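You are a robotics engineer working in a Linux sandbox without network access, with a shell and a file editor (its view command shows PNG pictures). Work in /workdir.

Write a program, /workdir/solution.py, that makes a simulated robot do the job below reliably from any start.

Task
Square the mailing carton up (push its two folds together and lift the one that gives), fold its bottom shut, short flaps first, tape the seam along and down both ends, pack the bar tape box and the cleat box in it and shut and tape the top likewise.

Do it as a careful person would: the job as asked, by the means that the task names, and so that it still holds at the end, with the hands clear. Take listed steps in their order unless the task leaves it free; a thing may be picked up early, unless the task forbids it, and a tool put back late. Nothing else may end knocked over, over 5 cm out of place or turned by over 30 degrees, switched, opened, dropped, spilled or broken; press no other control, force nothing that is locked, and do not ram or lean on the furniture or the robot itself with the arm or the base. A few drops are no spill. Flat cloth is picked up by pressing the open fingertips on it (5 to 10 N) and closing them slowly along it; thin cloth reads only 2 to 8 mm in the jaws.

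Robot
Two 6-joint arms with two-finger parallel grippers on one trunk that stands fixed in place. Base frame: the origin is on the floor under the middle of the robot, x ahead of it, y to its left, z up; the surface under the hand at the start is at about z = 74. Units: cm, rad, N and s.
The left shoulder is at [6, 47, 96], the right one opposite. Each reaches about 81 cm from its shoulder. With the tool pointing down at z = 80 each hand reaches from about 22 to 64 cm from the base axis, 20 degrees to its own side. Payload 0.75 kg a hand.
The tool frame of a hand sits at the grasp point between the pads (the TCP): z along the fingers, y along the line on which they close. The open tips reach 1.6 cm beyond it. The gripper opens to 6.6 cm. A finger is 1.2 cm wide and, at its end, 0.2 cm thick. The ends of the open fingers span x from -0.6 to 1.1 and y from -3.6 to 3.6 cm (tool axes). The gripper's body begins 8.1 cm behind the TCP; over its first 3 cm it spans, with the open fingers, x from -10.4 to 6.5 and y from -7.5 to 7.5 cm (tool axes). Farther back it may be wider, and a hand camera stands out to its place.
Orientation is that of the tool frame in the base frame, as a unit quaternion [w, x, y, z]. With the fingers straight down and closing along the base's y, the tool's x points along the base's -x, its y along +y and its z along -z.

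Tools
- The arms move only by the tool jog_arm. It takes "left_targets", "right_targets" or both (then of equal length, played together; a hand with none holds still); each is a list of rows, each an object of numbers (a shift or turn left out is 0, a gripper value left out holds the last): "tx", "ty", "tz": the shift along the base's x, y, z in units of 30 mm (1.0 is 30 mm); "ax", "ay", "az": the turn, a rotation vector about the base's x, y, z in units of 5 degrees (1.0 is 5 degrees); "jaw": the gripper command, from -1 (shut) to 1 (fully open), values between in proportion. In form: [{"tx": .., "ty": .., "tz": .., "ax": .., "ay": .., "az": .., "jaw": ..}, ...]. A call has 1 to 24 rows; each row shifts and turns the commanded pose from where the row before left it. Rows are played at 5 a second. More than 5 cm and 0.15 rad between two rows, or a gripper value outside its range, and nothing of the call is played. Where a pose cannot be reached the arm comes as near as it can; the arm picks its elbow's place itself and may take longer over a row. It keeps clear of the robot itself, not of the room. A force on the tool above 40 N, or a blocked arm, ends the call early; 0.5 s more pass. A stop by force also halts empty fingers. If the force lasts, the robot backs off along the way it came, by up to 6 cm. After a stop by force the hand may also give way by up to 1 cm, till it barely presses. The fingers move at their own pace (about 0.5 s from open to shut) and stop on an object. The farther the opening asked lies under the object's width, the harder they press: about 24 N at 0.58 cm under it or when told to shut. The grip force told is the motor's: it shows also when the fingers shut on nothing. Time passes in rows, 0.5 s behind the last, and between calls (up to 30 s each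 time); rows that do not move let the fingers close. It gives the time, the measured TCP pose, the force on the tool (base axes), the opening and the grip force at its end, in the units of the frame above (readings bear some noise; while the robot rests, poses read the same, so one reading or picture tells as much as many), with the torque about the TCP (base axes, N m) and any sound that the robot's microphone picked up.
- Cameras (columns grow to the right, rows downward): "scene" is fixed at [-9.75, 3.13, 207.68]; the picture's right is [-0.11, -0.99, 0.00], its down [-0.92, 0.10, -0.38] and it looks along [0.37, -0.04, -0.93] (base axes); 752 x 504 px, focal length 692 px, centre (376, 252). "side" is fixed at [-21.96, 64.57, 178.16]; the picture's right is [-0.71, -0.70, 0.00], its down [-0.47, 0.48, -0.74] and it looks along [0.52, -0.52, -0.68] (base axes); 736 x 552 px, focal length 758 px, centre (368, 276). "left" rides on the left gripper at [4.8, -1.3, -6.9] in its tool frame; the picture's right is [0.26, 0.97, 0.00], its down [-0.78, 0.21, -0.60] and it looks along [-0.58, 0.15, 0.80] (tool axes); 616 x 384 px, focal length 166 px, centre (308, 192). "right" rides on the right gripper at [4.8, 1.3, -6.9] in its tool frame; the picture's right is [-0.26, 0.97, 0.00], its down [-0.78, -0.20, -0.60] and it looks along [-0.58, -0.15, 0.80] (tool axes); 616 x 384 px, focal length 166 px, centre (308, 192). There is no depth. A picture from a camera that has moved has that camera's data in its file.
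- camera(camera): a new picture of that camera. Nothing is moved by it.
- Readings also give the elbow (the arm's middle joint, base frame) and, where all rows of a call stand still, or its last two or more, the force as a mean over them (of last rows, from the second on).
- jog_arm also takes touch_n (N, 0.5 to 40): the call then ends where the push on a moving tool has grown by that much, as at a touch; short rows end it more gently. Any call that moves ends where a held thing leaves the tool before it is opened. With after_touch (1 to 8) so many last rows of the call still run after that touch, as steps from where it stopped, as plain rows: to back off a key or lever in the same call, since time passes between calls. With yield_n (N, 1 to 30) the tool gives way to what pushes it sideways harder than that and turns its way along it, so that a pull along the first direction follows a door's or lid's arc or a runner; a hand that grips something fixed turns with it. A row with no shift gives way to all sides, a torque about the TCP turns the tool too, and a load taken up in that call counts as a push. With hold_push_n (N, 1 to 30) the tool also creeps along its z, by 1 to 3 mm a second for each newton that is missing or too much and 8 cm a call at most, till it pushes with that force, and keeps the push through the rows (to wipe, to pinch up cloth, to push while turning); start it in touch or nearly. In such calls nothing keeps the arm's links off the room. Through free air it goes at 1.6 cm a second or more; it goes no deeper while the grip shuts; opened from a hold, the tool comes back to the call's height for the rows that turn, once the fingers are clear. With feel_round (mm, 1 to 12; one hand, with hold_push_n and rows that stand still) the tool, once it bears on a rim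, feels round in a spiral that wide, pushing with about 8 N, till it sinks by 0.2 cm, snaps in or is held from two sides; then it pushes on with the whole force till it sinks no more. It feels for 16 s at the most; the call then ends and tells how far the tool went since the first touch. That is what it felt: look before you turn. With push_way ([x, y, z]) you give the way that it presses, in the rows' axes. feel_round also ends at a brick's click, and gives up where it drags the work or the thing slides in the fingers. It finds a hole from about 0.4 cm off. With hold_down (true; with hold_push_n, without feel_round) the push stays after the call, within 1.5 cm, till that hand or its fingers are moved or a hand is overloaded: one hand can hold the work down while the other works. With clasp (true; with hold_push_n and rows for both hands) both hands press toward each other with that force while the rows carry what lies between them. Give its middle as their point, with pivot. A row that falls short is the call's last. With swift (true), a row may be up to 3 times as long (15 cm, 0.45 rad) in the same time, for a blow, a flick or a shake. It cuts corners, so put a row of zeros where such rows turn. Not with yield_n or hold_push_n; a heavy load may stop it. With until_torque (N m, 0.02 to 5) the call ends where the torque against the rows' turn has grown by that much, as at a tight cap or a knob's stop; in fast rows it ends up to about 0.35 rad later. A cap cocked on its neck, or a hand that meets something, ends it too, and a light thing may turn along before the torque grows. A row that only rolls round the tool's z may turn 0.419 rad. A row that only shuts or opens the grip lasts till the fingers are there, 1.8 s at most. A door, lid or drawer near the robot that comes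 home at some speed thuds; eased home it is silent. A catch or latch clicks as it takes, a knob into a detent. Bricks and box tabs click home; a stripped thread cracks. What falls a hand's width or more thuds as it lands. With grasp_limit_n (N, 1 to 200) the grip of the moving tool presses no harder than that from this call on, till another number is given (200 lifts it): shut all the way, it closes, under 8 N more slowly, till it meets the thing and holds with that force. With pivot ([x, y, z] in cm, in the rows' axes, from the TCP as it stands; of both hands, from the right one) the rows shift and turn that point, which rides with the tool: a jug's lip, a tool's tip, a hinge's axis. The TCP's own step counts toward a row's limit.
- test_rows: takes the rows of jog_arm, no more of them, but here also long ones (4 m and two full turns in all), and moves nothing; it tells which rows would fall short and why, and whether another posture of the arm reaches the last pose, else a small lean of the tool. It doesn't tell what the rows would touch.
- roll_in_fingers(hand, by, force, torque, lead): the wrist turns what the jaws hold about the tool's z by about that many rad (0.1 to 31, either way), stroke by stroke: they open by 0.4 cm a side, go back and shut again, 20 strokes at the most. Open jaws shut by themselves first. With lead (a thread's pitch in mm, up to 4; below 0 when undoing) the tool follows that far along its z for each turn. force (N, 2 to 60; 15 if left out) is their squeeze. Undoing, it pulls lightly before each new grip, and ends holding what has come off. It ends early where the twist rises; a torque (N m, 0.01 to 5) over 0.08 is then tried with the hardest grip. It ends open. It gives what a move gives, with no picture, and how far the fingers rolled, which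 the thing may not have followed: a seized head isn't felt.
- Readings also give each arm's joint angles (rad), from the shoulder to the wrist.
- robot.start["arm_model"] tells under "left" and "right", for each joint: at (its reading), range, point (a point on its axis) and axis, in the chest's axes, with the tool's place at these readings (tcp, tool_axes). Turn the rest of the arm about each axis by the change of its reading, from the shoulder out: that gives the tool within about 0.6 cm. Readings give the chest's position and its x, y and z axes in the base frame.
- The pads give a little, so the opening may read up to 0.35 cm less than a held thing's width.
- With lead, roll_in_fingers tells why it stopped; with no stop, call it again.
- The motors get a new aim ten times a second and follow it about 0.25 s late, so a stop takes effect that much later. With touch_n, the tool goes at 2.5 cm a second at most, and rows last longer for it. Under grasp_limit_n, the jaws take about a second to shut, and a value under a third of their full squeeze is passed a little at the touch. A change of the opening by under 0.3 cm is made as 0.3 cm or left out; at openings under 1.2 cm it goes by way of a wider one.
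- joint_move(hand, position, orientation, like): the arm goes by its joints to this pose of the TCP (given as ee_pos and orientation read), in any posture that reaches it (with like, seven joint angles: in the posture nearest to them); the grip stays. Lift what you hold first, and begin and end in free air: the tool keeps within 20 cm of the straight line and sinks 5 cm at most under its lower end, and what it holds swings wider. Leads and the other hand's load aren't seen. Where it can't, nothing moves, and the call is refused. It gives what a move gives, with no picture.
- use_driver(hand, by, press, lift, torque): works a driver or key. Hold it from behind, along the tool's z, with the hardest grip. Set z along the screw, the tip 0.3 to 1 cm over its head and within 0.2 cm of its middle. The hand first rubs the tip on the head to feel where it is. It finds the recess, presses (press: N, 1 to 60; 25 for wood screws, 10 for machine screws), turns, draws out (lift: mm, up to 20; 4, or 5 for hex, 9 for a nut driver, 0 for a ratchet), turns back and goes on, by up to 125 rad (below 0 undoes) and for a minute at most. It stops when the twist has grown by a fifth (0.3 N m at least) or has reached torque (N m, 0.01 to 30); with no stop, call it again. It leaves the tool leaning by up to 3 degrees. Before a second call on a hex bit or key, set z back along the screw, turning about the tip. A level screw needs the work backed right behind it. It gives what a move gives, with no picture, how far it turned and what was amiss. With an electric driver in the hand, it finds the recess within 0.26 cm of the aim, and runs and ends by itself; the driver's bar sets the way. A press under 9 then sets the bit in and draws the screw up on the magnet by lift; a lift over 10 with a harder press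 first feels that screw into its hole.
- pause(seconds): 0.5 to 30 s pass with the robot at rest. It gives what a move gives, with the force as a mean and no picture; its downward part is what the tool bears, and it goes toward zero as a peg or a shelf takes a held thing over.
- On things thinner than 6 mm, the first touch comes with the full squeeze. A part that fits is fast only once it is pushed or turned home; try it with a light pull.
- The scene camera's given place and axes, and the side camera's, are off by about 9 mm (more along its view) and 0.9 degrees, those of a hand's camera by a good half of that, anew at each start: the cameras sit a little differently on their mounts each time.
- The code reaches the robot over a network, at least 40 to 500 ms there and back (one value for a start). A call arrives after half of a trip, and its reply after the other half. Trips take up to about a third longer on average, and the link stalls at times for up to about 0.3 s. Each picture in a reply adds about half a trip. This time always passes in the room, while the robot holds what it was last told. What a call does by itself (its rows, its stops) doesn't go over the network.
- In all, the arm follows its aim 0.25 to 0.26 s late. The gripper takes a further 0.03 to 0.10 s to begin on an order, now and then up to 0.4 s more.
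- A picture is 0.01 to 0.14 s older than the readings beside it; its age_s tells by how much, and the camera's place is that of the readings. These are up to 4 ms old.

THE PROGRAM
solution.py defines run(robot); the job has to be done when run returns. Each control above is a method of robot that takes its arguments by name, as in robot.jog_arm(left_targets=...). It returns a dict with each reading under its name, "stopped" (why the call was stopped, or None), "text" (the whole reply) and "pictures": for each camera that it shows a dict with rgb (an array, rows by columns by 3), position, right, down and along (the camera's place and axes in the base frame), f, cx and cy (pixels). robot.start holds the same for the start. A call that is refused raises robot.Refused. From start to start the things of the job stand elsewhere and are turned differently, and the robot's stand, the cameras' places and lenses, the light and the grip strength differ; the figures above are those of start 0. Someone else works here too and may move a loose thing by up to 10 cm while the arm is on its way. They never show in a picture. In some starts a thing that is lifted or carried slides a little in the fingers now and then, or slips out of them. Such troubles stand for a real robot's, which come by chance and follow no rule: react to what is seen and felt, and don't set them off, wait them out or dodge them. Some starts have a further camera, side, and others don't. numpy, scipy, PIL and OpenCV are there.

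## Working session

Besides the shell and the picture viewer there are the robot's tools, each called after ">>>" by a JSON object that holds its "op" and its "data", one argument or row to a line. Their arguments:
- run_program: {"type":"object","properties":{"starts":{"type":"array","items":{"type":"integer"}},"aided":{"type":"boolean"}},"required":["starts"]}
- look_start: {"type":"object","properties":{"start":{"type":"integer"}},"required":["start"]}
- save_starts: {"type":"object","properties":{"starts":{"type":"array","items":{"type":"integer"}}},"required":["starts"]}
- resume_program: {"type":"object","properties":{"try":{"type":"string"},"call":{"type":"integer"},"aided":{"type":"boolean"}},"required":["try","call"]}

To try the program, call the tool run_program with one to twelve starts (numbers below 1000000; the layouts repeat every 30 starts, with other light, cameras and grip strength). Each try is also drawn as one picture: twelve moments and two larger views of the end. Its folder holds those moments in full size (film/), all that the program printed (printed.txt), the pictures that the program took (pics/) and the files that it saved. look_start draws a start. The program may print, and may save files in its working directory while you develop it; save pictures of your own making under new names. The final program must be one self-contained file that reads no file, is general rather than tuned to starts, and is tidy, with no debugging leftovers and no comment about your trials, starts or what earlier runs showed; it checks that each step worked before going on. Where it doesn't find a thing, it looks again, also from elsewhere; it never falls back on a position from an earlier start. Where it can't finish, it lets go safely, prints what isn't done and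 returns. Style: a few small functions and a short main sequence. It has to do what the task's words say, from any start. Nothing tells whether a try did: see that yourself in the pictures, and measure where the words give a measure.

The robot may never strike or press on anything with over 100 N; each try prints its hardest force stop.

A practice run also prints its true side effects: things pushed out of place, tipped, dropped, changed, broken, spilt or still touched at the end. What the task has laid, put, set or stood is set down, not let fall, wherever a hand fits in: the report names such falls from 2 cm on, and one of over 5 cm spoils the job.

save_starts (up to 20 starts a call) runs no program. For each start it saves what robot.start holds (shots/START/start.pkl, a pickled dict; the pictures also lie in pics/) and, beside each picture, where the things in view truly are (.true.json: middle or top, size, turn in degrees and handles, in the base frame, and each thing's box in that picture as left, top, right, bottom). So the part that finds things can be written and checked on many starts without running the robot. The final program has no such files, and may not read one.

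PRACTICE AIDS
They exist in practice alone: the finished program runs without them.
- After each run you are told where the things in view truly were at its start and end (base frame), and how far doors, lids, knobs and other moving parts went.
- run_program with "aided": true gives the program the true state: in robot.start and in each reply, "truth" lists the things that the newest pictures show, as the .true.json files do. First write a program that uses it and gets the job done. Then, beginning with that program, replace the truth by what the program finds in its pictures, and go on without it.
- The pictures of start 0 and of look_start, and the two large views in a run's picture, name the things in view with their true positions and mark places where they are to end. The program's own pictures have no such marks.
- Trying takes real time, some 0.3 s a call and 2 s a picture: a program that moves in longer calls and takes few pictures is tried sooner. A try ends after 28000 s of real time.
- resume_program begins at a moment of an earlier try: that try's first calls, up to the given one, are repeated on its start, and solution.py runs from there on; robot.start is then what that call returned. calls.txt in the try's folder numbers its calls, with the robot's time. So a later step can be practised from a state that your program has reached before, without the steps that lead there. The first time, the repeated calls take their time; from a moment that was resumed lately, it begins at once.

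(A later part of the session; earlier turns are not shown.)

```bash
cd /workdir && cat src/b_eye.py
```

```text
# ---------------------------------------------------------------- shapes: lists of (material, corners of a convex part)

def block(xs, ys, zs):
    return np.array([(x, y, z) for x in xs for y in ys for z in zs], float)


def drum(x, y, radius, zs):
    return np.array([(x + radius * cos(a), y + radius * sin(a), z) for a in range(0, 360, 12) for z in zs])


def placed(shape, axes, origin):
    return [(material, corners @ axes.T + origin) for material, corners in shape]


def at_spot(shape, x, y, yaw):
    return placed(shape, turn(Z, yaw), vec(x, y, TABLE))


def box_shape(name):
    """A coloured band and a printed label share the top and the long sides; the ends are coloured."""
    length, width, height = BOXES[name]
    xs, ys, label = (-length / 2, length / 2), (-width / 2, width / 2), 0.43
    shape = [(name, block(xs, (width * (label - 0.5), width / 2), [height])),
             ("print", block(xs, (-width / 2, width * (label - 0.5)), [height]))]
    for x, y in zip(xs, ys):
        shape += [(name, block([x], ys, (0, height))), (name, block(xs, [y], (label * height, height))),
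                  ("print", block(xs, [y], (0, label * height)))]
    return shape


GUN_SHAPE = [(GUN, drum(3.5, 0.9, 3.75, [2.5])), (GUN, block((-15.35, -2.4), (-2.8, -0.66), (-1.5, 1.5))),
             ("tape", drum(3.5, 0.9, 5.3, (-2.4, 2.4)))]
GUN_HEAD = [("tape", np.vstack([drum(3.5, 0.9, 5.8, (-3, 3)), drum(*ROLLER[:2], 2, (-3, 3))]))]
SHAPES = {GUN: placed(GUN_SHAPE, np.eye(3), GUN_MIDDLE * Z), **{name: box_shape(name) for name in BOXES}}


def gun_in_hand(x, y, z, angle):
    """The gun's axes and origin in the tool's frame, with its handle at x, y, z and swung by the angle."""
    axes = np.column_stack([vec(sin(angle), 0, cos(angle)), -Y, vec(cos(angle), 0, -sin(angle))])
    return axes, vec(x, y, z) - axes @ HANDLE


def lying_shape(angle):
    """The carton on its front wall, with the short walls raised by the angle and all flaps straight out."""
    shape, corner = [], vec(-LENGTH / 2, 0, BOARD)
    for slope, length, reach in zip((0, angle, 180, 180 + angle), (LENGTH, WIDTH) * 2, FLAP_REACH * 2):
        axes = turn(Y, -slope)
        shape += placed([("card", block((inset, length - inset), (-depth, depth), (-BOARD, 0)))
                         for inset, depth in ((-0.08, DEPTH / 2), (0.3, reach))], axes, corner)
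        corner = corner + length * axes[:, 0]
    return shape


FLAT_SHAPE = placed(lying_shape(2), np.eye(3), -WIDTH / 2 * X)


def standing_shape(end, flaps, skew=0.0, *leans):
    """The standing carton; its upper flaps are all "open", "long" ones only, these "bent" in, or "shut"."""
    xs, ys, rim = (-OUTSIDE[0], OUTSIDE[0]), (-OUTSIDE[1], OUTSIDE[1]), RIM[end]
    parts = [block(xs, ys, (0, rim + 0.2))]
    if flaps != "shut":
        parts += [block((-9.7, 9.7), [0], (0, LONG_FLAP)) @ turn(X, np.sign(y) * abs(lean)).T + (0, y, rim)
                  for y, lean in zip(ys, leans or (0, 0))]
    if flaps == "open":
        parts += [block([x], (-6.7, 6.7), (rim, rim + SHORT_FLAP)) for x in xs]
    return placed([("card", part) for part in parts], np.column_stack([X, vec(sin(skew), cos(skew), 0), Z]), 0)


# ---------------------------------------------------------------- seeing

def ramp(value, low, high):
    return np.clip((value - low) / (high - low), 0, 1)


def blur(image, pixels):
    return cv2.GaussianBlur(image, (0, 0), pixels)


def search(score, guess, spread):
    """The parameters within the spread of the guess that score best, by the cross-entropy method."""
    random, guess, size = np.random.default_rng(0), vec(*guess), len(guess)

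    def ranked(steps):
        steps = np.clip(steps, -1, 1)
        values = np.array([score(*(guess + step * spread)) - 3 * step @ step for step in steps])
        return steps[np.argsort(-values)], values.max()

    found = []
    for scale, count in ((0.2, 100), (1, 400), (1, 400)):
        mean = ranked(scale * random.uniform(-1, 1, (count, size)))[0][0]
        scatter = np.eye(size) * 400 ** (-2 / size)
        for _ in range(6 + 3 * size):
            steps, value = ranked(random.multivariate_normal(mean, scatter, 40))
            scatter = 0.4 * scatter + 0.6 * (steps[:8] - mean).T @ (steps[:8] - mean) / 8
            mean = steps[:8].mean(axis=0)
        found.append((value, tuple(guess + mean * spread)))
    return max(found)[1]


class View:
    """A picture, as maps of how much each pixel speaks for each material."""

    def __init__(self, picture, arm, errors):
        self.f, self.centre = picture["f"], vec(picture["cx"], picture["cy"]) - 0.5
        self.given = vec(*picture["position"]), np.array([picture[key] for key in ("right", "down", "along")])
        self.hand = (arm.reading.p, arm.jacobian) if arm else (np.zeros(3), np.zeros((6, 6)))
        self.correct(errors)
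        self.rgb = picture["rgb"].astype(np.float32)
        levels = np.log(blur(self.rgb, 0.7) + 6)
        levels -= self.table_colour(levels)
        self.light = light = levels.max(axis=2)
        self.redness = red = levels[..., 0] - levels[..., 1]
        self.yellowness = yellow = levels[..., 1] - levels[..., 2]
        neutral = ramp(red + yellow, 0.36, 0.2) * ramp(yellow, -0.14, -0.08) * ramp(red, -0.15, -0.08)
        self.pale = pale = neutral * ramp(light, -0.85, -0.6)
        self.card = card = ramp(red + yellow, 0.2, 0.36) * ramp(light, -2.0, -1.6)
        reddish = ramp(red - yellow, 0.15, 0.35) * ramp(red, 0.25, 0.4) * ramp(light, -1.2, -0.8)
        tape = ramp(yellow, 0.45, 0.65) * ramp(red, 0.1, 0.2) * (1 - reddish)
        orange = ramp(red, 0.28, 0.42) * ramp(yellow, 0.2, 0.4) * ramp(light, -0.9, -0.5)
        green = ramp(red, -0.08, -0.2) * ramp(yellow, 0, 0.1)
        paper = cv2.morphologyEx(light, cv2.MORPH_CLOSE, np.ones((5, 5)))
        ink = (paper - light) * ramp(paper, -0.9, -0.6) * (1 - orange) * (1 - green)
        self.evidence = {"card": card * ramp(blur(pale, 5), 0.02, 0.1) - pale,
                         GUN: reddish - 0.5 * (1 - reddish) * ramp(light, -1.3, -0.9),
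                         "tape": tape - 0.5 * (1 - tape) * ramp(light, -1.3, -0.9),
                         "cleat box": orange - 0.4 * pale,
                         "bar tape box": green - 0.4 * (pale + card),
                         "print": 0.5 * (ramp(blur(ink, 2), 0.02, 0.1) - orange - green)}

    def correct(self, errors):
        """Sets the camera off its given place by the errors of its mount (shift, turn) and of its arm's joints."""
        (position, axes), (tool, jacobian) = self.given, self.hand
        shift, spin = np.split(jacobian @ errors[6:], 2)
        self.position = tool + shift + exp(spin) @ (position + errors[:3] @ axes - tool)
        self.axes = exp(-errors[3:6]) @ axes @ exp(-spin)

    def table_colour(self, levels):
        """The colour of the bare table: of all that lies on it or hides it, it has the most blue."""
        colours = self.sample(levels, block(range(32, 56), range(-62, 34), [TABLE]))[0]
        require(len(colours) > 20, "the table is not in the picture")
        return np.median(colours[colours[:, 2] >= np.percentile(colours[:, 2], 85)], axis=0)

    def project(self, points):
        rays = (points - self.position) @ self.axes.T
        return self.centre + self.f * rays[..., :2] / np.maximum(rays[..., 2:], 0.5)

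    def sample(self, image, points):
        """The image's values at those of the points that are in the picture, and these points."""
        pixels = np.rint(self.project(points)).astype(int)
        seen = ((pixels >= 0) & (pixels < image.shape[1::-1])).all(axis=1)
        return image[pixels[seen, 1], pixels[seen, 0]], points[seen]

    def patch(self, image, spot, xs, ys, zs):
        """The image's median over a rectangle that is given in a spot's frame."""
        values = self.sample(image, spot.at() + block(*(np.linspace(min(k), max(k), 7) for k in (xs, ys, zs)))
                             @ turn(Z, spot.yaw).T)[0]
        require(len(values), "a place is not in the picture")
        return np.median(values)

    def labels(self, shape):
        """The part of the picture that a shape lies in, and there the number of the part seen, from 1."""
        outlines = [np.clip(self.project(corners), -2000, 2000) for _, corners in shape]
        low = np.clip(np.vstack(outlines).min(axis=0), 0, np.subtract(self.light.shape[::-1], 1)).astype(int)
        high = np.clip(np.vstack(outlines).max(axis=0) + 2, low + 1, self.light.shape[::-1]).astype(int)
        labels = np.zeros((high - low)[::-1], np.uint8)
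        for i in np.argsort([-np.linalg.norm(corners.mean(axis=0) - self.position) for _, corners in shape]):
            hull = cv2.convexHull(np.rint(8 * (outlines[i] - low)).astype(np.int32))
            cv2.fillConvexPoly(labels, hull, int(i) + 1, shift=3)
        return np.s_[low[1]:high[1], low[0]:high[0]], labels

    def agreement(self, shape):
        """The evidence for a shape, summed over its pixels."""
        window, labels = self.labels(shape)
        return sum(self.evidence[material][window][labels == i + 1].sum() for i, (material, _) in enumerate(shape))

    def mean_agreement(self, shape):
        return self.agreement(shape) / max(np.count_nonzero(self.labels(shape)[1]), 500)

    def ignore(self, shape):
        window, labels = self.labels(shape)
        for evidence in self.evidence.values():
            evidence[window][labels > 0] = 0

    def card_edges(self):
        """Where card meets the bare table, to a fraction of a pixel."""
        blue, square = blur(self.rgb[..., 2], 0.5), np.ones((5, 5))
        high, low = cv2.dilate(blue, square), cv2.erode(blue, square)
        near = (cv2.dilate(self.pale, square) > 0.9) & (cv2.dilate(self.card, np.ones((7, 7))) > 0.9)
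        level, found = blue - (high + low) / 2, []
        for step in ((1, 0), (0, 1)):
            onward = np.roll(level, np.negative(step), (1, 0))
            crossing = near & (low < 0.7 * high) & (level * onward < 0) & (abs(level - onward) > 0.2 * (high - low))
            share = level[crossing] / (level - onward)[crossing]
            found.append(np.argwhere(crossing)[:, ::-1] + np.outer(share, step))
        return np.vstack(found)

    def outside(self, shape, pixels):
        """How far the pixels lie outside the shape's outline."""
        distances = []
        for _, corners in shape:
            hull = cv2.convexHull(self.project(corners).astype(np.float32), returnPoints=False)[:, 0]
            hull = self.project(corners[hull])
            normals = (np.roll(hull, -1, axis=0) - hull)[:, ::-1] * (1, -1)
            normals /= np.linalg.norm(normals, axis=1, keepdims=True) + 1e-9
            distances.append((pixels @ normals.T - (hull * normals).sum(axis=1)).max(axis=1))
        return np.min(distances, axis=0)

    def support(self, shape):
        """The share of the shape's outline along which card meets the bare table."""
        outline = 3.9 * np.sqrt(np.count_nonzero(self.labels(shape)[1]))
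        return np.count_nonzero(np.abs(self.outside(shape, self.card_edges())) < 2) / max(outline, 200)


class Eye:
    """Finds things in new pictures. A search that finds nothing gives None."""
    CAMERAS = ("scene", "left", "right")
    HAND_SCATTER = np.r_[[0.35] * 3, np.radians([0.35, 0.35, 0.35, 1, 0.3, 0.3, 2.2, 1.5, 1.5])]
    SCENE_SCATTER = np.r_[0.6, 0.6, 1.2, np.radians([0.7] * 9)]

    def __init__(self, robot, arms):
        self.robot, self.arms = robot, arms
        self.errors = {camera: np.zeros(12) for camera in self.CAMERAS}
        self.last_seen = {}

    def look(self, camera="scene"):
        return View(self.robot.camera(camera=camera)["pictures"][camera], self.arms.get(camera), self.errors[camera])

    def calibrate(self, views, flat):
        """Finds the errors of cameras and joints with which all views show the flat carton at one spot."""
        scatter = np.r_[self.SCENE_SCATTER, self.HAND_SCATTER, self.HAND_SCATTER, 3, 3, 5]
        edges, values = [view.card_edges() for _, view in views], np.zeros(len(scatter))

        def gaps(values, edges):
            errors = dict(zip(self.CAMERAS, np.split((values * scatter)[:-3], 3)))
            carton = at_spot(FLAT_SHAPE, *(flat + (values * scatter)[-3:]))
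            for (camera, view), pixels in zip(views, edges):
                view.correct(errors[camera])
                yield view.outside(carton, pixels) + 0.2

        def misfit(values, edges, tolerance):
            ratio = np.concatenate(list(gaps(values, edges))) / tolerance
            return np.r_[0.4 * np.sign(ratio) * np.sqrt(np.log1p(ratio ** 2)), values]

        for tolerance in (12, 6, 3, 1.5, 0.8, 0.6):
            near = [pixels[np.abs(gap) < 3 * tolerance + 1] for pixels, gap in zip(edges, gaps(values, edges))]
            near = [pixels[::1 + len(pixels) // 200] for pixels in near]
            values = least_squares(misfit, values, max_nfev=5, args=(near, tolerance)).x
        shares = [np.sum(np.abs(gap) < 1) / (np.sum(np.abs(gap) < 4) + 20) for gap in gaps(values, edges)]
        self.debug = np.round(shares, 2), (values * scatter)[-3:]
        require(np.percentile(shares, 20) > 0.5, "the cameras do not agree on the carton")
        self.errors = dict(zip(self.CAMERAS, np.split((values * scatter)[:-3], 3)))

    def table_front(self):
        """The x of the table's front edge."""
        view, xs = self.look(), np.arange(10, 40, 0.5)
        bare = vec(*(np.mean(np.r_[0, view.sample(view.pale, block([x], range(-45, 30), [TABLE]))[0]]) for x in xs))
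        return xs[np.argmax(np.minimum.accumulate(bare[::-1])[::-1] > 0.5 * bare[-10:].min())]

    def thing(self, camera, name, guess, reach):
        """The spot of a box or the gun within reach of the guess."""
        view, shape, steps = self.look(camera), SHAPES[name], np.arange(-reach, reach + 1)
        if name != GUN:
            view.ignore(at_spot(placed(GUN_HEAD, np.eye(3), GUN_MIDDLE * Z), *self.last_seen[GUN]))
        carton, spot = self.last_seen["carton"]
        if carton[0][1][:, 2].max() > 10:
            view.ignore(at_spot(carton, *spot))
        points = guess.at(z=4) + block(steps, steps, [0])
        colour, points = view.sample(blur(view.evidence[name], 4), points[np.abs(points[:, 0] - 42) < 20])
        starts, spread = [guess[:2]], (min(reach, 8), min(reach, 8), 90)
        for point in points[np.argsort(-colour)][:np.count_nonzero(colour > 0.25)]:
            if len(starts) < 4 and np.linalg.norm(starts - point[:2], axis=1).min() > 8:
                starts.append(point[:2])
        spots = [search(lambda *spot: view.agreement(at_spot(shape, *spot)), (*start, guess.yaw + half_turn), spread)
                 for start in starts for half_turn in (0, 180)]
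        spot = max(spots, key=lambda spot: view.agreement(at_spot(shape, *spot)))
        self.debug = view, at_spot(shape, *spot), view.mean_agreement(at_spot(shape, *spot))
        if view.mean_agreement(at_spot(shape, *spot)) > 0.25:
            self.last_seen[name] = Spot(*spot)
            return Spot(*spot)

    def held_gun(self):
        """The gun's axes and origin in the right tool's frame."""
        view, hand = self.look("right"), self.arms["right"].pose

        def shape(*grasp):
            return placed(placed(GUN_SHAPE, *gun_in_hand(*grasp)), hand.R, hand.p)

        grasp = search(lambda *grasp: view.agreement(shape(*grasp)), GUN_GRASP, (2.5, 0.4, 3, 20))
        self.debug = view, shape(*grasp), view.mean_agreement(shape(*grasp)), grasp
        require(view.mean_agreement(shape(*grasp)) > 0.2, "the gun does not sit right in the hand")
        return gun_in_hand(*grasp)

    def carton(self, views, shape, guess, spread, support):
        """The parameters of the carton's shape: its spot, then those that the shape takes."""
        def carton(x, y, yaw, *more):
            return at_spot(shape(*more), x, y, yaw)

        values = search(lambda *values: sum(view.agreement(carton(*values)) for view in views), guess, spread)
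        self.debug = views[0], carton(*values), max(view.support(carton(*values)) for view in views), values
        if max(view.support(carton(*values)) for view in views) >= support:
            self.last_seen["carton"] = shape(*values[3:]), Spot(*values[:3])
            return Spot(*values[:3]), *values[3:]

    def flat(self, camera, guess, reach=14):
        """The middle of the flat carton; the slits between its upper flaps tell which way round it lies."""
        view = self.look(camera)
        found = self.carton([view], lambda: FLAT_SHAPE, guess, (reach, reach, 90), 0.4)
        if found:
            slits = [min(view.patch(view.light, found[0], [x + dx], (y, y + 4), [1.1])
                         for dx in np.arange(-1, 1.1, 0.15) for y in (-10.5, 6.5)) for x in (-3, 3)]
            self.debug += (slits,)
            return found[0]._replace(yaw=wrap(found[0].yaw + 90 + 180 * (slits[1] < slits[0] - 0.15)) - 90)

    def lying(self, camera, guess):
        """The spot of the carton's lowest wall and the angle of its short walls."""
        return self.carton([self.look(camera)], lying_shape, (*guess, 48.5), (14, 14, 35, 46.5), 0.4)

    def standing(self, camera, guess, end, flaps):
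        give = {"open": [25] * (end == "bottom"), "bent": [0, 90, 90]}.get(flaps, [])
        found = self.carton([self.look(camera)], lambda *more: standing_shape(end, flaps, *more),
                            (*guess, *np.zeros(len(give))), (14, 14, 45, *give), 0.3)
        return found and found[0]

    def under_gun(self, guess, end, gun):
        """The shut carton's spot, which has changed little, while the gun hides a part of it."""
        views, hand = [self.look("scene"), self.look("right")], self.arms["right"].pose
        for view in views:
            view.ignore(placed(placed(GUN_HEAD, *gun), hand.R, hand.p))
        return self.carton(views, lambda: standing_shape(end, "shut"), guess, (3, 3, 8), 0)[0]

    def unmoved(self):
        """Whether the carton fits the scene picture about as well where it was last seen as anywhere near."""
        view, (shape, spot) = self.look(), self.last_seen["carton"]
        best = Spot(*search(lambda *spot: view.agreement(at_spot(shape, *spot)), spot, (12, 12, 25)))
        self.debug = view, at_spot(shape, *best), view.support(at_spot(shape, *best)), view.support(at_spot(shape, *spot)), np.subtract(best, spot)
        return best.near(spot, 1.5, 5) or view.support(at_spot(shape, *best)) < view.support(at_spot(shape, *spot)) + 0.15

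    def covered(self, carton, end):
        """Level flaps catch the light, while the inside that open ones leave bare is dark."""
        view = self.look()
        lights = [max(view.patch(view.light, carton, (4.5 * side, 8 * side), (y, y + 3), [RIM[end]]) for y in (-6, -1.5, 3))
                  for side in (-1, 1)]
        self.debug = lights
        return min(lights) > -0.85

    def seam_shut(self, carton, end):
        """From above, the right hand sees no dark gap beside the seam."""
        view = self.look("right")
        lights = [view.patch(view.light, carton, (-2, 2), (y - 0.3, y + 0.3), [RIM[end]]) for y in (-5, -3, -1.2, 1.2, 3, 5)]
        self.debug = lights
        return min(lights) > max(lights) - 0.9

    def taped(self, camera, carton, places):
        """Whether the seam's line is more richly coloured than the card beside it at all places (xs, zs)."""
        view = self.look(camera)
        gains = [view.patch(view.yellowness, carton, xs, (-1, 1), zs)
                 - min(view.patch(view.yellowness, carton, xs, ys, zs) for ys in ((-6, -4.5), (4.5, 6))) for xs, zs in places]
        self.debug = gains
        return min(gains) > 0.12

    def packed(self, name, carton):
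        """Whether the left hand sees the box's colour inside the carton."""
        view = self.look("left")
        inside = carton.at() + block(np.arange(-9, 9, 0.5), np.arange(-6, 6, 0.5), [3]) @ turn(Z, carton.yaw).T
        red = view.sample(view.redness, inside)[0]
        self.debug = np.percentile(red, (2, 5, 10, 50, 90, 95, 98)), len(red)
        return np.count_nonzero(red > 0.5 if name == "cleat box" else red < -0.15) > 15
```

```bash
cd /workdir && sed -n 1,330p src/c_job.py
```

```text
# ---------------------------------------------------------------- the job

def both(aims):
    """Ways for the two hands from a function of the hand's side, +1 or -1."""
    return {hand: aims(side) for hand, side in SIDES.items()}


def gun_raised(gun, angle):
    """The right hand's aim on the gun's handle, raised by the angle while the nose stays on the table."""
    point = gun.at(*HANDLE[:2], GUN_MIDDLE + 1.1) + gun.way(20 * (1 - cos(angle)), 0, 20 * sin(angle))
    return Aim(point, pointing(gun.yaw + 180, -0.45 * angle))


def lookout(hand, point, distance=27):
    """An aim from which the hand's camera looks down on the point."""
    R = pointing(np.degrees(np.arctan2(point[1] - 47 * SIDES[hand], point[0] - 6)), 25)
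    return Aim(point - R @ vec(2, 0, distance), R, OPEN)


class Job:
    """The steps of the job. Each begins with a look, so that it can be tried again after a mishap."""
    CALIBRATION_POSES = {"left": [(37, 7, 96, -70, 55, 40), (46, 4, 93, -100, 60, -10), (37, -13, 94, -70, 45, 30),
                                  (44, 7, 93, -80, 50, -120), (24, -5, 104, -30, 35, 0)],
                         "right": [(30, -6, 92, -40, 55, -30), (32, -28, 96, 20, 35, 30), (35, -29, 97, 50, 45, -20),
                                   (46, -25, 97, 110, 10, -60), (40, -54, 96, 80, 50, 80)]}
    PARKING = {"cleat box": Spot(35.5, 27, -90), "bar tape box": Spot(52, 27, -90)}

    def __init__(self, robot):
        self.rig = Rig(robot)
        self.eye = Eye(robot, self.rig.arms)
        self.carton = Spot(44, -10, -90)
        self.end = self.flaps = None        # of the standing carton: the end that is up, and its flaps' state
        self.things = dict.fromkeys(SHAPES)
        self.gun_home = self.gun_grasp = self.front = None
        self.held = None                    # the hand that carries something, and how to put that down

    def recover(self):
        """Puts down what a hand still holds and takes both hands out of the way."""
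        rig, held, self.held = self.rig, self.held, None
        with suppress(Trouble):
            rig.wait(1)
            if held and rig.arms[held[0]].opening > 1:
                held[1]()
        rig.right.load = 0.0
        for hand, arm in rig.arms.items():
            with suppress(Trouble):
                rig.grip(hand, max(3.3, min(OPEN, arm.opening + 2)))
                rig.shift(hand, 2 * Z - 3 * arm.aim.R[:, 2])
        for hand in SIDES:
            with suppress(Trouble):
                rig.stand_back([hand])

    # ---- looking

    def see(self, finder, *details):
        """What the finder makes of the carton in the scene picture, or else in a hand's."""
        found = finder("scene", self.carton, *details)
        for hand in ("right", "left"):
            if not found and self.rig.arms[hand].aim.p[2] > 100:
                self.rig.fly(**{hand: lookout(hand, self.carton.at(z=12 if self.end else 3), 30)})
                found = finder(hand, self.carton, *details)
                self.rig.stand_back([hand])
        require(found, "the carton is not to be seen as it should be")
        return found

    def locate(self):
        self.carton = self.see(self.eye.standing, self.end, self.flaps)

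    def approach(self, **ways):
        """Flies to the carton and makes sure that nobody has moved it meanwhile."""
        self.rig.fly(**ways)
        require(self.eye.unmoved(), "the carton has been moved")

    def seek(self, name):
        """Finds a box or the gun anywhere on the table, in the end with the hand that is to take it."""
        hand = "right" if name == GUN else "left"
        guess = self.eye.thing("scene", name, Spot(44, -15, 0), 55)
        for place in [guess] * bool(guess) + [Spot(44, y * SIDES[hand], 0) for y in (52, 28, 5)]:
            with suppress(Trouble):
                self.rig.fly(**{hand: lookout(hand, place.at())})
                self.things[name] = self.eye.thing(hand, name, place, 20)
            if self.things[name]:
                return
        raise Trouble(f"the {name} is not to be seen")

    def reach_for(self, name, hand, grasp):
        """Comes down over a thing, looking again and again, and gives the aim to grasp it."""
        for _ in range(4):
            if not self.things[name]:
                self.seek(name)
            for height, reach in ((11, 12), (5, 3)):
                believed = self.things[name]
                aim = grasp(believed)
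                self.rig.fly(**{hand: aim.by(height * (Z - aim.R[:, 2]) / 2)._replace(jaws=OPEN)})
                seen = self.things[name] = self.eye.thing(hand, name, believed, reach)
                if not (seen and seen.near(believed, 2, 12)):
                    self.rig.shift(hand, (13 - height) * Z)
                    break
            else:
                return grasp(seen)
        raise Trouble(f"the {name} does not stay in its place")

    # ---- getting ready

    def survey(self):
        """Finds the carton, learns from it how far cameras and joints are off, and finds the rest."""
        rig, eye, views = self.rig, self.eye, []
        aside = both(lambda side: Aim(vec(12, 20 * side, 104), pointing(-78 * side, 0), OPEN))
        rig.fly(**aside)
        self.carton = self.see(eye.flat, 30)
        for hand, poses in self.CALIBRATION_POSES.items():
            for pose in poses:
                rig.fly(**{hand: Aim(vec(*pose[:3]), pointing(*pose[3:]))})
                views.append((hand, eye.look(hand)))
            rig.fly(**{hand: [lookout(hand, vec(40, 20 * SIDES[hand], TABLE + 3)), aside[hand]]})
        require(eye.unmoved(), "the carton has been moved")
        eye.calibrate(views + [("scene", eye.look())], self.carton)
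        rig.set_offsets({hand: eye.errors[hand][6:] for hand in SIDES})
        self.front = eye.table_front()
        self.seek(GUN)
        self.gun_home = self.things[GUN]
        for name in BOXES:
            self.things[name] = eye.thing("scene", name, Spot(44, -15, 0), 55)
        rig.stand_back()

    def take_box(self, name, least_tilt=0, ahead=0.0):
        """Lifts a box with the left hand; gives the hand's aim for it as a function of where it is to be."""
        rig = self.rig

        def lengthwise(box):
            return box._replace(yaw=wrap(box.yaw + 45, 180) - 45)

        def grasp(box):
            """The most upright grasp across the box that the arm reaches with ease."""
            aims = [tips(lengthwise(box).at(ahead, 0, BOXES[name][2] - 1.4), pointing(lengthwise(box).yaw, tilt))
                    for tilt in range(least_tilt, 55, 5)]
            return next((aim for aim in aims if rig.left.stretch(aim) < 57), aims[-1])

        def holding(spot, z, roll=0):
            axes = turn(Z, spot.yaw) @ turn(X, roll)
            return Aim(spot.at(z=z) + axes @ offset, axes @ turn(Z, -box.yaw) @ hand.R)

        def park():
            rig.fly(left=[rig.left.aim.by((102 - rig.left.aim.p[2]) * Z), holding(self.PARKING[name], 7)])
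            self.set_down(name, holding)

        rig.move(1.5, left=self.reach_for(name, "left", grasp))
        require(2.5 < rig.grip("left", SHUT, limit=12) < 5.9, f"the {name} is not in the hand")
        box, hand = lengthwise(self.things[name]), rig.left.pose
        self.held, self.things[name] = ("left", park), None
        offset = (turn(Z, -box.yaw) @ (hand.p - box.at())) * (1, 0, 1)
        rig.shift("left", 8 * Z - 3 * hand.R[:, 2] * (1, 1, 0))
        return holding

    def set_down(self, name, holding):
        rig, place = self.rig, self.PARKING[name]
        rig.move(1.5, left=holding(place, 0.8))
        rig.touch("left", -Z, 2.5)
        rig.grip("left", OPEN)
        self.held = None
        rig.shift("left", 9 * Z)
        self.things[name] = self.eye.thing("left", name, place, 10)

    def clear_table(self):
        """Takes the boxes out of the way of the work."""
        for name, place in self.PARKING.items():
            if not (self.things[name] and self.things[name].near(place, 3)):
                holding = self.take_box(name)
                self.rig.fly(left=holding(place, 7))
                self.set_down(name, holding)
        self.rig.stand_back(["left"])

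    # ---- squaring the carton up

    def slide_flat(self, goal):
        """Shifts the flat carton under the right hand's fingertips."""
        R = pointing(45, 0)
        start, end = (tips(Spot(spot.x, spot.y, self.carton.yaw).at(2.5, 0, 1.0), R, OPEN)
                      for spot in (self.carton, goal))
        self.approach(right=start.by(5 * Z))
        drag = 3 * (end.p - start.p) / np.linalg.norm(end.p - start.p) - 7 * Z
        self.rig.move(1.2, right=[start, start._replace(push=-7 * Z), end._replace(push=drag), end.by(4 * Z)])
        self.rig.stand_back(["right"])

    def turn_flat(self, goal):
        """Turns the flat carton under a fingertip of each hand."""
        angle = np.clip(goal.yaw - self.carton.yaw, -42, 42)

        def aim(side, share, lift=0.0, push=0):
            heading = 90 + angle * (share - 0.5)
            middle = self.carton.towards(goal, share).at(z=1.0 + lift)
            R = turn(Z, angle * (share - 0.5)) @ pointing(-90 * side, 5)
            return tips(middle + 10 * side * vec(cos(heading), sin(heading), 0), R, SHUT, -push * Z)

        self.approach(**both(lambda side: aim(side, 0, 5)))
        self.rig.move(1.0, **both(lambda side: [aim(side, 0)] + [aim(side, s, push=6) for s in (0, 0.33, 0.67, 1)]
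                                  + [aim(side, 1, 4)]))
        self.rig.stand_back()

    def lay_flat_straight(self):
        turning_place, place = Spot(39, -4, -90), Spot(max(44.5, self.front + 16), -9, -90)
        for _ in range(10):
            self.carton = self.see(self.eye.flat)
            if abs(self.carton.yaw + 90) <= 7:
                if self.carton.near(place, 1.5):
                    return
                self.slide_flat(place)
            elif self.carton.near(turning_place, 3):
                self.turn_flat(turning_place)
            else:
                self.slide_flat(turning_place)
        raise Trouble("the flat carton does not come to its place")

    def loosen(self, front):
        """Holds the lower layer down by its longer flap and lifts the right fold off its dead point."""
        rig = self.rig
        pin_axes, wedge_axes = pointing(front.yaw + 90, 48, 90), pointing(front.yaw + 180, 55, 90)

        def pin(y, z):
            return tips(front.at(-3.5, y, z), pin_axes, OPEN, y=-3.5 * np.sign(pin_axes[2, 1]))

        def wedge(x, z):
            return tips(front.at(x, -10.8, z), wedge_axes, OPEN, y=-3.5 * np.sign(wedge_axes[2, 1]))

        self.approach(left=[pin(-12, 14), pin(-13.6, 3.5)], right=[wedge(26, 14), wedge(26, 3.5)])
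        rig.move(1.0, left=pin(-13.6, 1.8), right=wedge(26, 1.8))
        table = rig.touch("left", -Z, 3.5)[2]
        wedge_height = (rig.touch("right", -Z, 3.5) - wedge(26, 0).p)[2]
        rig.fly(0.8, left=pin(-13.6, 2), right=wedge(26, wedge_height + 1))
        for y in (-13.4, -13.2, -13, -12.7, -12.4, -12, -11.6, -11.2):
            aim = pin(y, 0)
            aim.p[2] = rig.left.aim.p[2] + 0.7 * (table + 0.65 - rig.left.pose.p[2])
            rig.move(0.4, left=aim)
        lightly = rig.left.aim
        rig.shift("left", front.way(0, 0.3, -1.2), 0.4)
        require(0.12 < rig.left.pose.p[2] - table < 0.7, "the finger is not on the lower flap")
        rig.move(0.7, right=[wedge(x, z + wedge_height) for x, z in ((25, 0.1), (22.6, 0.1), (22.1, 1.2), (21.1, 5.2), (19.4, 8.2))])
        rig.wait(2)
        rig.move(1.0, right=[wedge(21.5, 3.5), wedge(27, 3)])
        rig.move(0.8, left=[lightly.by(0.3 * Z), lightly.by(front.way(0, -2.5, 0.6))])
        rig.fly(left=[rig.left.aim.by(3 * Z), pin(-13, 14)], right=wedge(28, 10))

    def push_folds(self, front, start):
        """Pushes the folds together and lifts the right one, on past square, as the corners spring back."""
        rig, found, front = self.rig, front, front._replace(y=min(front.y - 1, -7))

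        def stop(angle, push=4):
            """The left fingers at the foot of the left wall; they duck as it leans over them."""
            z, tilt = np.interp(angle, (80, 104), (0, 2.3)), np.interp(angle, (55, 104), (42, 67))
            return tips(front.at(z * cos(angle) / sin(angle) - LENGTH / 2 - 0.3, 0, z),
                        pointing(front.yaw, tilt), OPEN, front.way(push), x=0.6)

        def fold(angle, push=4, out=0.0):
            """The right fingers with their sides on the right fold, leaning as the right wall does."""
            tilt = np.interp(angle, (55, 70, 100, 130), (12, 8, -17, -8))
            drop = np.interp(angle, (30, 60, 100, 135), (2.5, 2.2, 2.5, 3.0))
            x = LENGTH / 2 + 0.2 + out + WIDTH * cos(angle) - drop * np.tan(np.radians(min(tilt, 90 - angle)))
            return tips(front.at(x, 0, max(1.5, WIDTH * sin(angle) - drop)),
                        pointing(front.yaw + 180, tilt), OPEN, front.way(-push), x=-0.6)

        behind = stop(start, 0).by(vec(0, found.y - front.y + 2, 0))
        self.approach(left=[behind.by(6 * Z), behind.by(2.5 * Z)], right=fold(start, 0, 3).by(9 * Z))
        table = (rig.touch("left", -Z, 4) - behind.p) * Z
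        rig.fly(0.8, left=behind.by(table + 0.8 * Z))
        rig.move(0.7, left=[behind.by(table + 0.1 * Z), stop(start, 1).by(table + 0.1 * Z)])
        rig.move(1.0, right=[fold(start, 0, 3), fold(start, 0)])
        angles = np.linspace(start, 133, 12)
        rig.move(0.7, left=[stop(angle).by(table - 0.2 * Z) for angle in angles], right=[fold(angle) for angle in angles])
        rig.wait(3)
        rig.move(1.0, left=[stop(110, 0).by(table + front.way(-out, 0, up)) for out, up in ((2, 0), (5, 1), (6, 4))],
                 right=[fold(105, 0, 1).by(Z), fold(90, 0, 3).by(4 * Z), fold(90, 0, 5).by(8 * Z)])

    def square_up(self):
        for _ in range(7):
            self.carton, angle = self.see(self.eye.lying)
            if angle > 82:
                return
            if angle > 4.5:
                self.push_folds(self.carton, angle + 3 * (angle < 12))
            else:
                self.carton = self.carton.moved(WIDTH / 2)
                self.lay_flat_straight()
                self.carton = self.carton.moved(-WIDTH / 2)
                self.loosen(self.carton)
            self.rig.stand_back()
        raise Trouble("the carton does not get square")

    def stand_up(self):
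        """Takes the lying carton by a bottom flap and stands it on its top flaps."""
        rig, lying = self.rig, self.see(self.eye.lying)[0]
        heading = np.interp(lying.x, (42, 44.5), (34, 24))
        R, point = pointing(heading, 90, -90), lying.at(3, -10.7, WIDTH + 0.4)
        self.approach(right=[Aim(vec(28, -22, 100), pointing(heading, 55, -90), OPEN), Aim(point - 4.5 * R[:, 2], R)])
        rig.move(1.5, right=Aim(point, R))
        require(rig.grip("right", SHUT) > 0.1, "the flap is not in the hand")
        goal = Spot(40, min(lying.y, -7.5), lying.yaw)
        edge, middle = lying.at(0, DEPTH / 2 + LONG_FLAP), lying.at(z=WIDTH / 2 + 0.2)
        path = []
        for angle in range(10, 91, 10):
            tip = turn(lying.way(-1), angle)
            centre = lying.towards(goal, angle / 90).at(z=(tip @ (middle - edge))[2] + np.interp(angle, (40, 90), (0.6, 2)))
            path.append(Aim(centre + tip @ (point - middle), tip @ R))
        rig.move(2.0, right=path)
        rig.shift("right", -2 * Z, 0.7)
        rig.grip("right", 3.3)
        rig.shift("right", 4.5 * Z - 3 * Y)
        rig.stand_back(["right"])
        self.carton, self.end, self.flaps = goal._replace(yaw=goal.yaw + 180), "bottom", "open"
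        self.locate()

    # ---- shutting an end

    def swing(self, goal):
        """Carries the carton to a place by one of its upright long flaps."""
        rig = self.rig

        def aim(spot, lift):
            return Aim(spot.at(-4, WIDTH / 2, RIM[self.end] + 5.5 + lift), pointing(spot.yaw, 10, 180))

        for _ in range(4):
            self.locate()
            if self.carton.near(goal, 2.5, 7):
                return
            self.approach(right=aim(self.carton, 5)._replace(jaws=4.5))
            rig.move(1.5, right=aim(self.carton, 0))
            require(rig.grip("right", SHUT) > 0.1, "the flap is not in the hand")
            start, self.carton = self.carton, goal
            rig.move(1.5, right=[aim(start.towards(goal, share), 1.5) for share in np.linspace(0, 1, 7)])
```

```bash
cd /workdir && sed -n 331,700p src/c_job.py
```

```text
            rig.move(0.7, right=aim(goal, 0))
            rig.grip("right", 3.3)
            rig.shift("right", 5 * Z)
            rig.stand_back(["right"])
        raise Trouble("the carton does not come to its place")

    def fold_short_flaps(self):
        """Folds both short flaps in at once and pinches them far past level, so that they stay level."""
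        rig = self.rig

        def way(*points, jaws=OPEN):
            def aims(side):
                R = turn(self.carton.way(0, 1), 8 * side) @ pointing(self.carton.yaw - 90, 15)
                return [tips(self.carton.at(side * (LENGTH / 2 - inward), -2.5, RIM[self.end] + z), R, jaws)
                        for inward, z in points]
            return both(aims)

        self.swing(Spot(40, -6 if self.end == "bottom" else -1.5, 90))
        self.approach(**way((-6, 10)))
        rig.move(1.0, **way((-6, 4.8), (-1.5, 4.6), (0.8, 3), (1, 0), (1, -3.4)))
        self.flaps = "long"
        with suppress(Slipped):
            rig.move(rest=3, limit=200, **way((0.5, -3.4), jaws=1.7))
        rig.wait(3)
        rig.move(rest=2, **way((1, -3.4)))
        rig.move(2.0, **way((1, 3), (0, 10)))
        rig.stand_back()
        self.locate()
        require(self.eye.covered(self.carton, self.end), "a short flap is not shut")

    def holding(self, x, y, z, down=0, inward=0):
        """The left hand's aim with its nearer fingertip over the carton."""
        R = pointing(-64, 52)
        return tips(self.carton.at(-x, -y, RIM[self.end] + 0.25 + z), R, OPEN, self.carton.way(0, inward, -down),
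                    y=-3.3 * np.sign(R[0, 1]))

    def fold_long_flaps(self):
        """Folds both long flaps in at once and leaves a left fingertip on each."""
        rig, left = self.rig, self.holding

        def right(x, y, z, down=0, inward=0):
            return tips(self.carton.at(-x, y, RIM[self.end] + 0.25 + z), pointing(self.carton.yaw - 100, 40), SHUT,
                        self.carton.way(0, -inward, -down))

        if self.flaps == "long":
            self.swing(Spot(max(38.5, self.front + 8.5), -16.5, 178))
        else:
            self.flaps = "bent"
            self.locate()
        arc = [(WIDTH / 2 - 5 * sin(a) - 0.3 * cos(a), 5 * cos(a) - 0.3 * sin(a), 3.5 * sin(a), 3 * cos(a))
               for a in (20, 40, 58)]
        self.approach(left=[left(0, 15, 12), left(0, 10, 5)], right=[right(0, 11, 12), right(0, 10, 5)])
        self.flaps = "shut"
        rig.move(1.0, left=[left(0, *place) for place in arc], right=[right(0, *place) for place in arc])
        rig.move(1.0, right=[right(0, 3, 0.8, 4), right(0, 3.2, 0, 9)])
        rig.move(1.0, left=[left(-2.5, 1, 2.2, 2), left(-3.5, -2.2, 2, 2), left(-3.5, -2.2, 0, 20)])
        rig.move(right=[right(0, 3.4, 2), right(0, 5, 8)])
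        rig.fly(right=Aim(self.carton.at(-6, 4, RIM[self.end] + 12), pointing(self.carton.yaw - 60, 10), OPEN))
        shut = self.eye.seam_shut(self.carton, self.end)
        rig.stand_back(["right"])
        require(shut, "a long flap is not shut")
        self.locate()

    # ---- the tape gun

    def grasp_gun(self):
        rig, left_at = self.rig, self.things[GUN]
        rig.move(1.2, right=self.reach_for(GUN, "right", lambda gun: gun_raised(gun, 0)))
        require(1.7 < rig.grip("right", SHUT, limit=11) < 2.8, "the gun is not in the hand")
        if left_at and not left_at.near(self.things[GUN], 2.5):     # its user has given it a new place
            self.gun_home = self.things[GUN]
        return self.things[GUN]

    def take_gun(self):
        """Lifts the gun by its handle, so that it hangs nose down with the handle's end against the hand."""
        rig, gun = self.rig, self.grasp_gun()
        rig.right.load, self.things[GUN] = GUN_WEIGHT, None
        self.held, self.gun_grasp = ("right", self.return_gun), gun_in_hand(*GUN_GRASP)
        raised = gun_raised(gun, 45).by(2 * Z)
        seated = raised._replace(R=pointing(gun.yaw + 180, -30))
        rig.move(1.5, 4, rest=2, right=[gun_raised(gun, angle) for angle in (15, 30, 45)] + [raised, seated])
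        rig.grip("right", SHUT)
        rig.shift("right", 8 * Z)

    def return_gun(self):
        """Sets the gun's nose on the table and lets the gun swing down to lie as it did."""
        rig, home = self.rig, self.gun_home
        rig.shift("right", max(0, TABLE + RIM[self.end] + 22 - rig.right.aim.p[2]) * Z)
        rig.fly(2, 4.5, right=gun_raised(home, 45).by(6 * Z))
        rig.move(1.5, 4, right=gun_raised(home, 35))
        rig.right.load, self.held = 0.0, None
        with suppress(Slipped):
            rig.move(1.5, 4, rest=2, limit=11, right=[gun_raised(home, 18), gun_raised(home, 0).by(-0.3 * Z)])
        self.let_go_of_gun()

    def let_go_of_gun(self):
        self.rig.grip("right", OPEN)
        self.rig.shift("right", 11 * Z)
        self.things[GUN] = self.eye.thing("right", GUN, self.gun_home, 12)

    def straighten_gun(self):
        for _ in range(3):
            if self.things[GUN] and self.things[GUN].near(self.gun_home, 3, 15):
                return self.rig.stand_back(["right"])
            gun = self.grasp_gun()
            gun = gun._replace(yaw=self.gun_home.yaw + wrap(gun.yaw - self.gun_home.yaw))
            self.rig.move(1.2, 4, right=[gun_raised(gun.towards(self.gun_home, share), 4) for share in (0, 0.5, 1)]
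                          + [gun_raised(self.gun_home, 0)])
            self.let_go_of_gun()
        raise Trouble("the gun is not back in its place")

    def rolling(self, x, z, pitch, down=0):
        """The right hand's aim with the roller x beyond the carton's middle and z above its lid."""
        along, across = self.carton.way(-1), self.carton.way(0, -1)
        gun = turn(along, 3) @ np.column_stack([cos(pitch) * Z + sin(pitch) * along,
                                                sin(pitch) * Z - cos(pitch) * along, -across])
        axes, origin = self.gun_grasp
        R = gun @ axes.T
        return Aim(self.carton.at(-x, 0, RIM[self.end] + 0.25 + z) - R @ (origin + axes @ ROLLER), R, push=-down * Z)

    def roll(self, *points):
        """Takes the roller through the points, and steers against what has pushed it off the seam."""
        arm, across, (axes, origin) = self.rig.right, self.carton.way(0, 1), self.gun_grasp
        self.rig.move(1.0, 3.0, rest=2, right=[self.rolling(*point) for point in points])
        aside = (arm.pose.p - arm.aim.p + (arm.pose.R - arm.aim.R) @ (origin + axes @ ROLLER)) @ across
        arm.bias[:3] -= 0.7 * aside * across

    def sight_roller(self):
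        self.gun_grasp = self.eye.held_gun()
        self.carton = self.eye.under_gun(self.carton, self.end, self.gun_grasp)

    def press_on_wall(self, x, z, pitch):
        """Moves the roller in from x till the wrist feels it press with 5 N; tells the x aimed at."""
        arm, inward = self.rig.right, -np.sign(x)
        self.roll((x - 2.5 * inward, z, pitch))
        self.roll((x, z, pitch))
        free = arm.torque
        for x in x + inward * np.arange(2, 10, 0.6):
            self.roll((x, z, pitch))
            lever = (arm.pose.p[2] - TABLE - RIM[self.end] - z) / 100
            if abs((arm.torque - free) @ self.carton.way(0, 1)) > 5.2 * lever:
                return x
        raise Trouble("the roller does not meet the end wall")

    def roll_lid(self, *stops):
        """Rolls along the seam, and keeps the pressure by following the lid's height as it is felt."""
        arm, z = self.rig.right, 1.2
        for x in stops:
            self.roll((x, z, 163, 12))
            if x > -7:
                z += np.clip(arm.pose.p[2] - arm.aim.p[2], -1, 1)
        return z - 1.2

    def lay_strip(self):
        """Tapes up the far end, along the seam and down the near end, where the blade cuts the strip off."""
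        rig = self.rig
        rig.fly(2, 4.5, right=[self.rolling(14, 5, 165).by(-18 * Y), self.rolling(15.5, 3, 165)])
        self.sight_roller()
        self.roll((16, 1, 170))
        x = self.press_on_wall(13.5, -4.6, 175)
        self.roll((x, -3, 175))
        self.roll((x, -1, 175))
        self.roll((12, 2.4, 168), (8.5, 2.4, 165))
        self.roll_lid(8, 5)
        rig.move(1.5, left=[self.holding(-3.5, -2.2, 2), self.holding(-1, 5, 2), self.holding(-1, 5, 0, 20)])
        self.sight_roller()
        lid = self.roll_lid(2, -2, -6, -14)
        self.roll((-14.5, lid, 145), (-15.5, lid - 1, 120))
        self.sight_roller()
        x = self.press_on_wall(-13.5, -1, 120)
        self.roll((x, -3.4, 120))
        self.roll((-10, -5.5, 140), (-12, -5.5, 155), (-18, -3, 155), (-18, 5, 160))

    def check_tape(self):
        rig, rim = self.rig, RIM[self.end]
        self.locate()
        carton = self.carton
        require(self.eye.taped("scene", carton, [((x - 1, x + 1), [rim + 0.2]) for x in range(-8, 9, 4)]),
                "the seam is not taped all along")
        for side, aim in ((1, Aim(carton.at(17, 3, rim + 2), pointing(50, 25, -45))),
                          (-1, Aim(carton.at(-20, 4, rim + 1), pointing(190, -30)))):
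            rig.fly(right=[Aim(carton.at(0, 14, rim + 9), pointing(70, 30)), aim.by(7 * Z), aim])
            taped = self.eye.taped("right", carton, [([side * OUTSIDE[0]], (rim - 2.6, rim - 1.4))])
            rig.shift("right", 7 * Z)
            require(taped, "the tape does not go down an end")
        rig.stand_back(["right"])

    def shut_and_tape(self):
        self.fold_long_flaps()
        self.take_gun()
        self.lay_strip()
        self.return_gun()
        self.rig.stand_back()
        self.check_tape()

    # ---- turning over and packing

    def turn_over(self):
        """Clasps the carton between the hands' fingertips and rolls it over."""
        self.locate()
        rig, start = self.rig, Spot(self.carton.x, max(self.carton.y, -15), wrap(self.carton.yaw, 180))
        aside = start.y - self.carton.y
        goal, middle = Spot(40, -8, 0), (RIM["bottom"] + 0.25) / 2

        def way(*points):
            def aim(side, share, lift, gap, push=0):
                spot = start.towards(goal, share)
                R = turn(Z, spot.yaw) @ turn(X, 3 * side) @ turn(Y, 270 - 180 * share) @ pointing(-90 * side, 90)
                point = spot.at(0, side * (WIDTH / 2 + 0.2 + gap), middle + lift)
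                return tips(point, R, 2.0, spot.way(0, -side * push))
            return both(lambda side: [aim(side, *point) for point in points])

        self.approach(left=way((0, 14, 8), (0, 3, 3))["left"], right=way((0, 14, 8 + aside), (0, 3, 3 + aside))["right"])
        rig.move(0.8, **way((0, 0.4, 1.5), (0, 0.4, 0), (0, 0.4, 0, 7)))
        rig.move(1.5, **way(*[(share, 6, 0, 7) for share in np.linspace(0, 1, 13)]))
        rig.move(0.8, **way((1, 0.2, 0, 7), (1, 0.2, 0), (1, 1, 3)))
        rig.move(**way((1, 14, 8)))
        rig.stand_back()
        self.carton = goal._replace(yaw=180)
        self.locate()
        require(not self.eye.covered(self.carton, "bottom"), "the carton has not turned over")
        self.end, self.flaps = "top", "open"

    def holds(self, name):
        self.rig.fly(left=Aim(self.carton.at(z=23) + vec(-2, 2, 0), pointing(-55, 22), OPEN))
        packed = self.eye.packed(name, self.carton)
        self.rig.stand_back(["left"])
        return packed

    def pack_box(self, name, entry, aside, roll):
        """Takes a box in lengthwise, turns it across and sets it down; the hand leans to get near an end."""
        self.swing(Spot(40, 0, 90))
        if not self.things[name] and self.holds(name):
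            return
        rig, (length, width, _) = self.rig, BOXES[name]
        lengthwise = self.carton._replace(yaw=self.carton.yaw - 180)
        across = lengthwise._replace(yaw=lengthwise.yaw + 90).moved((WIDTH - length) / 2 - 1)
        inside, place, floor = across.moved(0, entry), across.moved(0, aside), 2 * BOARD + width / 2 * abs(sin(roll))
        holding = self.take_box(name, 25, 3.3)
        self.approach(left=[rig.left.aim.by(12 * Z), holding(lengthwise, 19.5)])
        rig.move(1.5, left=[holding(lengthwise.towards(across, share), 15) for share in (0, 0.25, 0.5, 0.75, 1)]
                 + [holding(inside, 6), holding(inside, floor + 1.7, roll / 2), holding(place, floor + 1.7, roll)])
        rig.touch("left", -Z, 3)
        rig.grip("left", OPEN)
        self.held = None
        rig.move(1.5, left=[holding(place, 4.5, roll), holding(across, 8), holding(across, 19.5)])
        require(self.holds(name), f"the {name} is not in the carton")


def steps(job):
    return [("find the things", job.survey),
            ("move the boxes aside", job.clear_table),
            ("square the carton up", job.square_up),
            ("stand it on end", job.stand_up),
            ("fold the bottom's short flaps", job.fold_short_flaps),
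            ("shut and tape the bottom", job.shut_and_tape),
            ("lay the gun straight", job.straighten_gun),
            ("turn the carton over", job.turn_over),
            ("pack the cleat box", lambda: job.pack_box("cleat box", -2, -4.9, -18)),
            ("pack the bar tape box", lambda: job.pack_box("bar tape box", 1.5, 0.5, 0)),
            ("fold the top's short flaps", job.fold_short_flaps),
            ("shut and tape the top", job.shut_and_tape),
            ("put the gun back straight", job.straighten_gun)]


def attempt(job, name, step, tries=4):
    for _ in range(tries):
        try:
            step()
            return True
        except Trouble as trouble:
            print(f"{name}: {trouble}")
            job.recover()
    return False


def run(robot):
    job = Job(robot)
    todo = steps(job)
    while todo and attempt(job, *todo[0]):
        todo.pop(0)
    print("Not done: " + "; ".join(name for name, _ in todo) if todo else "Done.")
```

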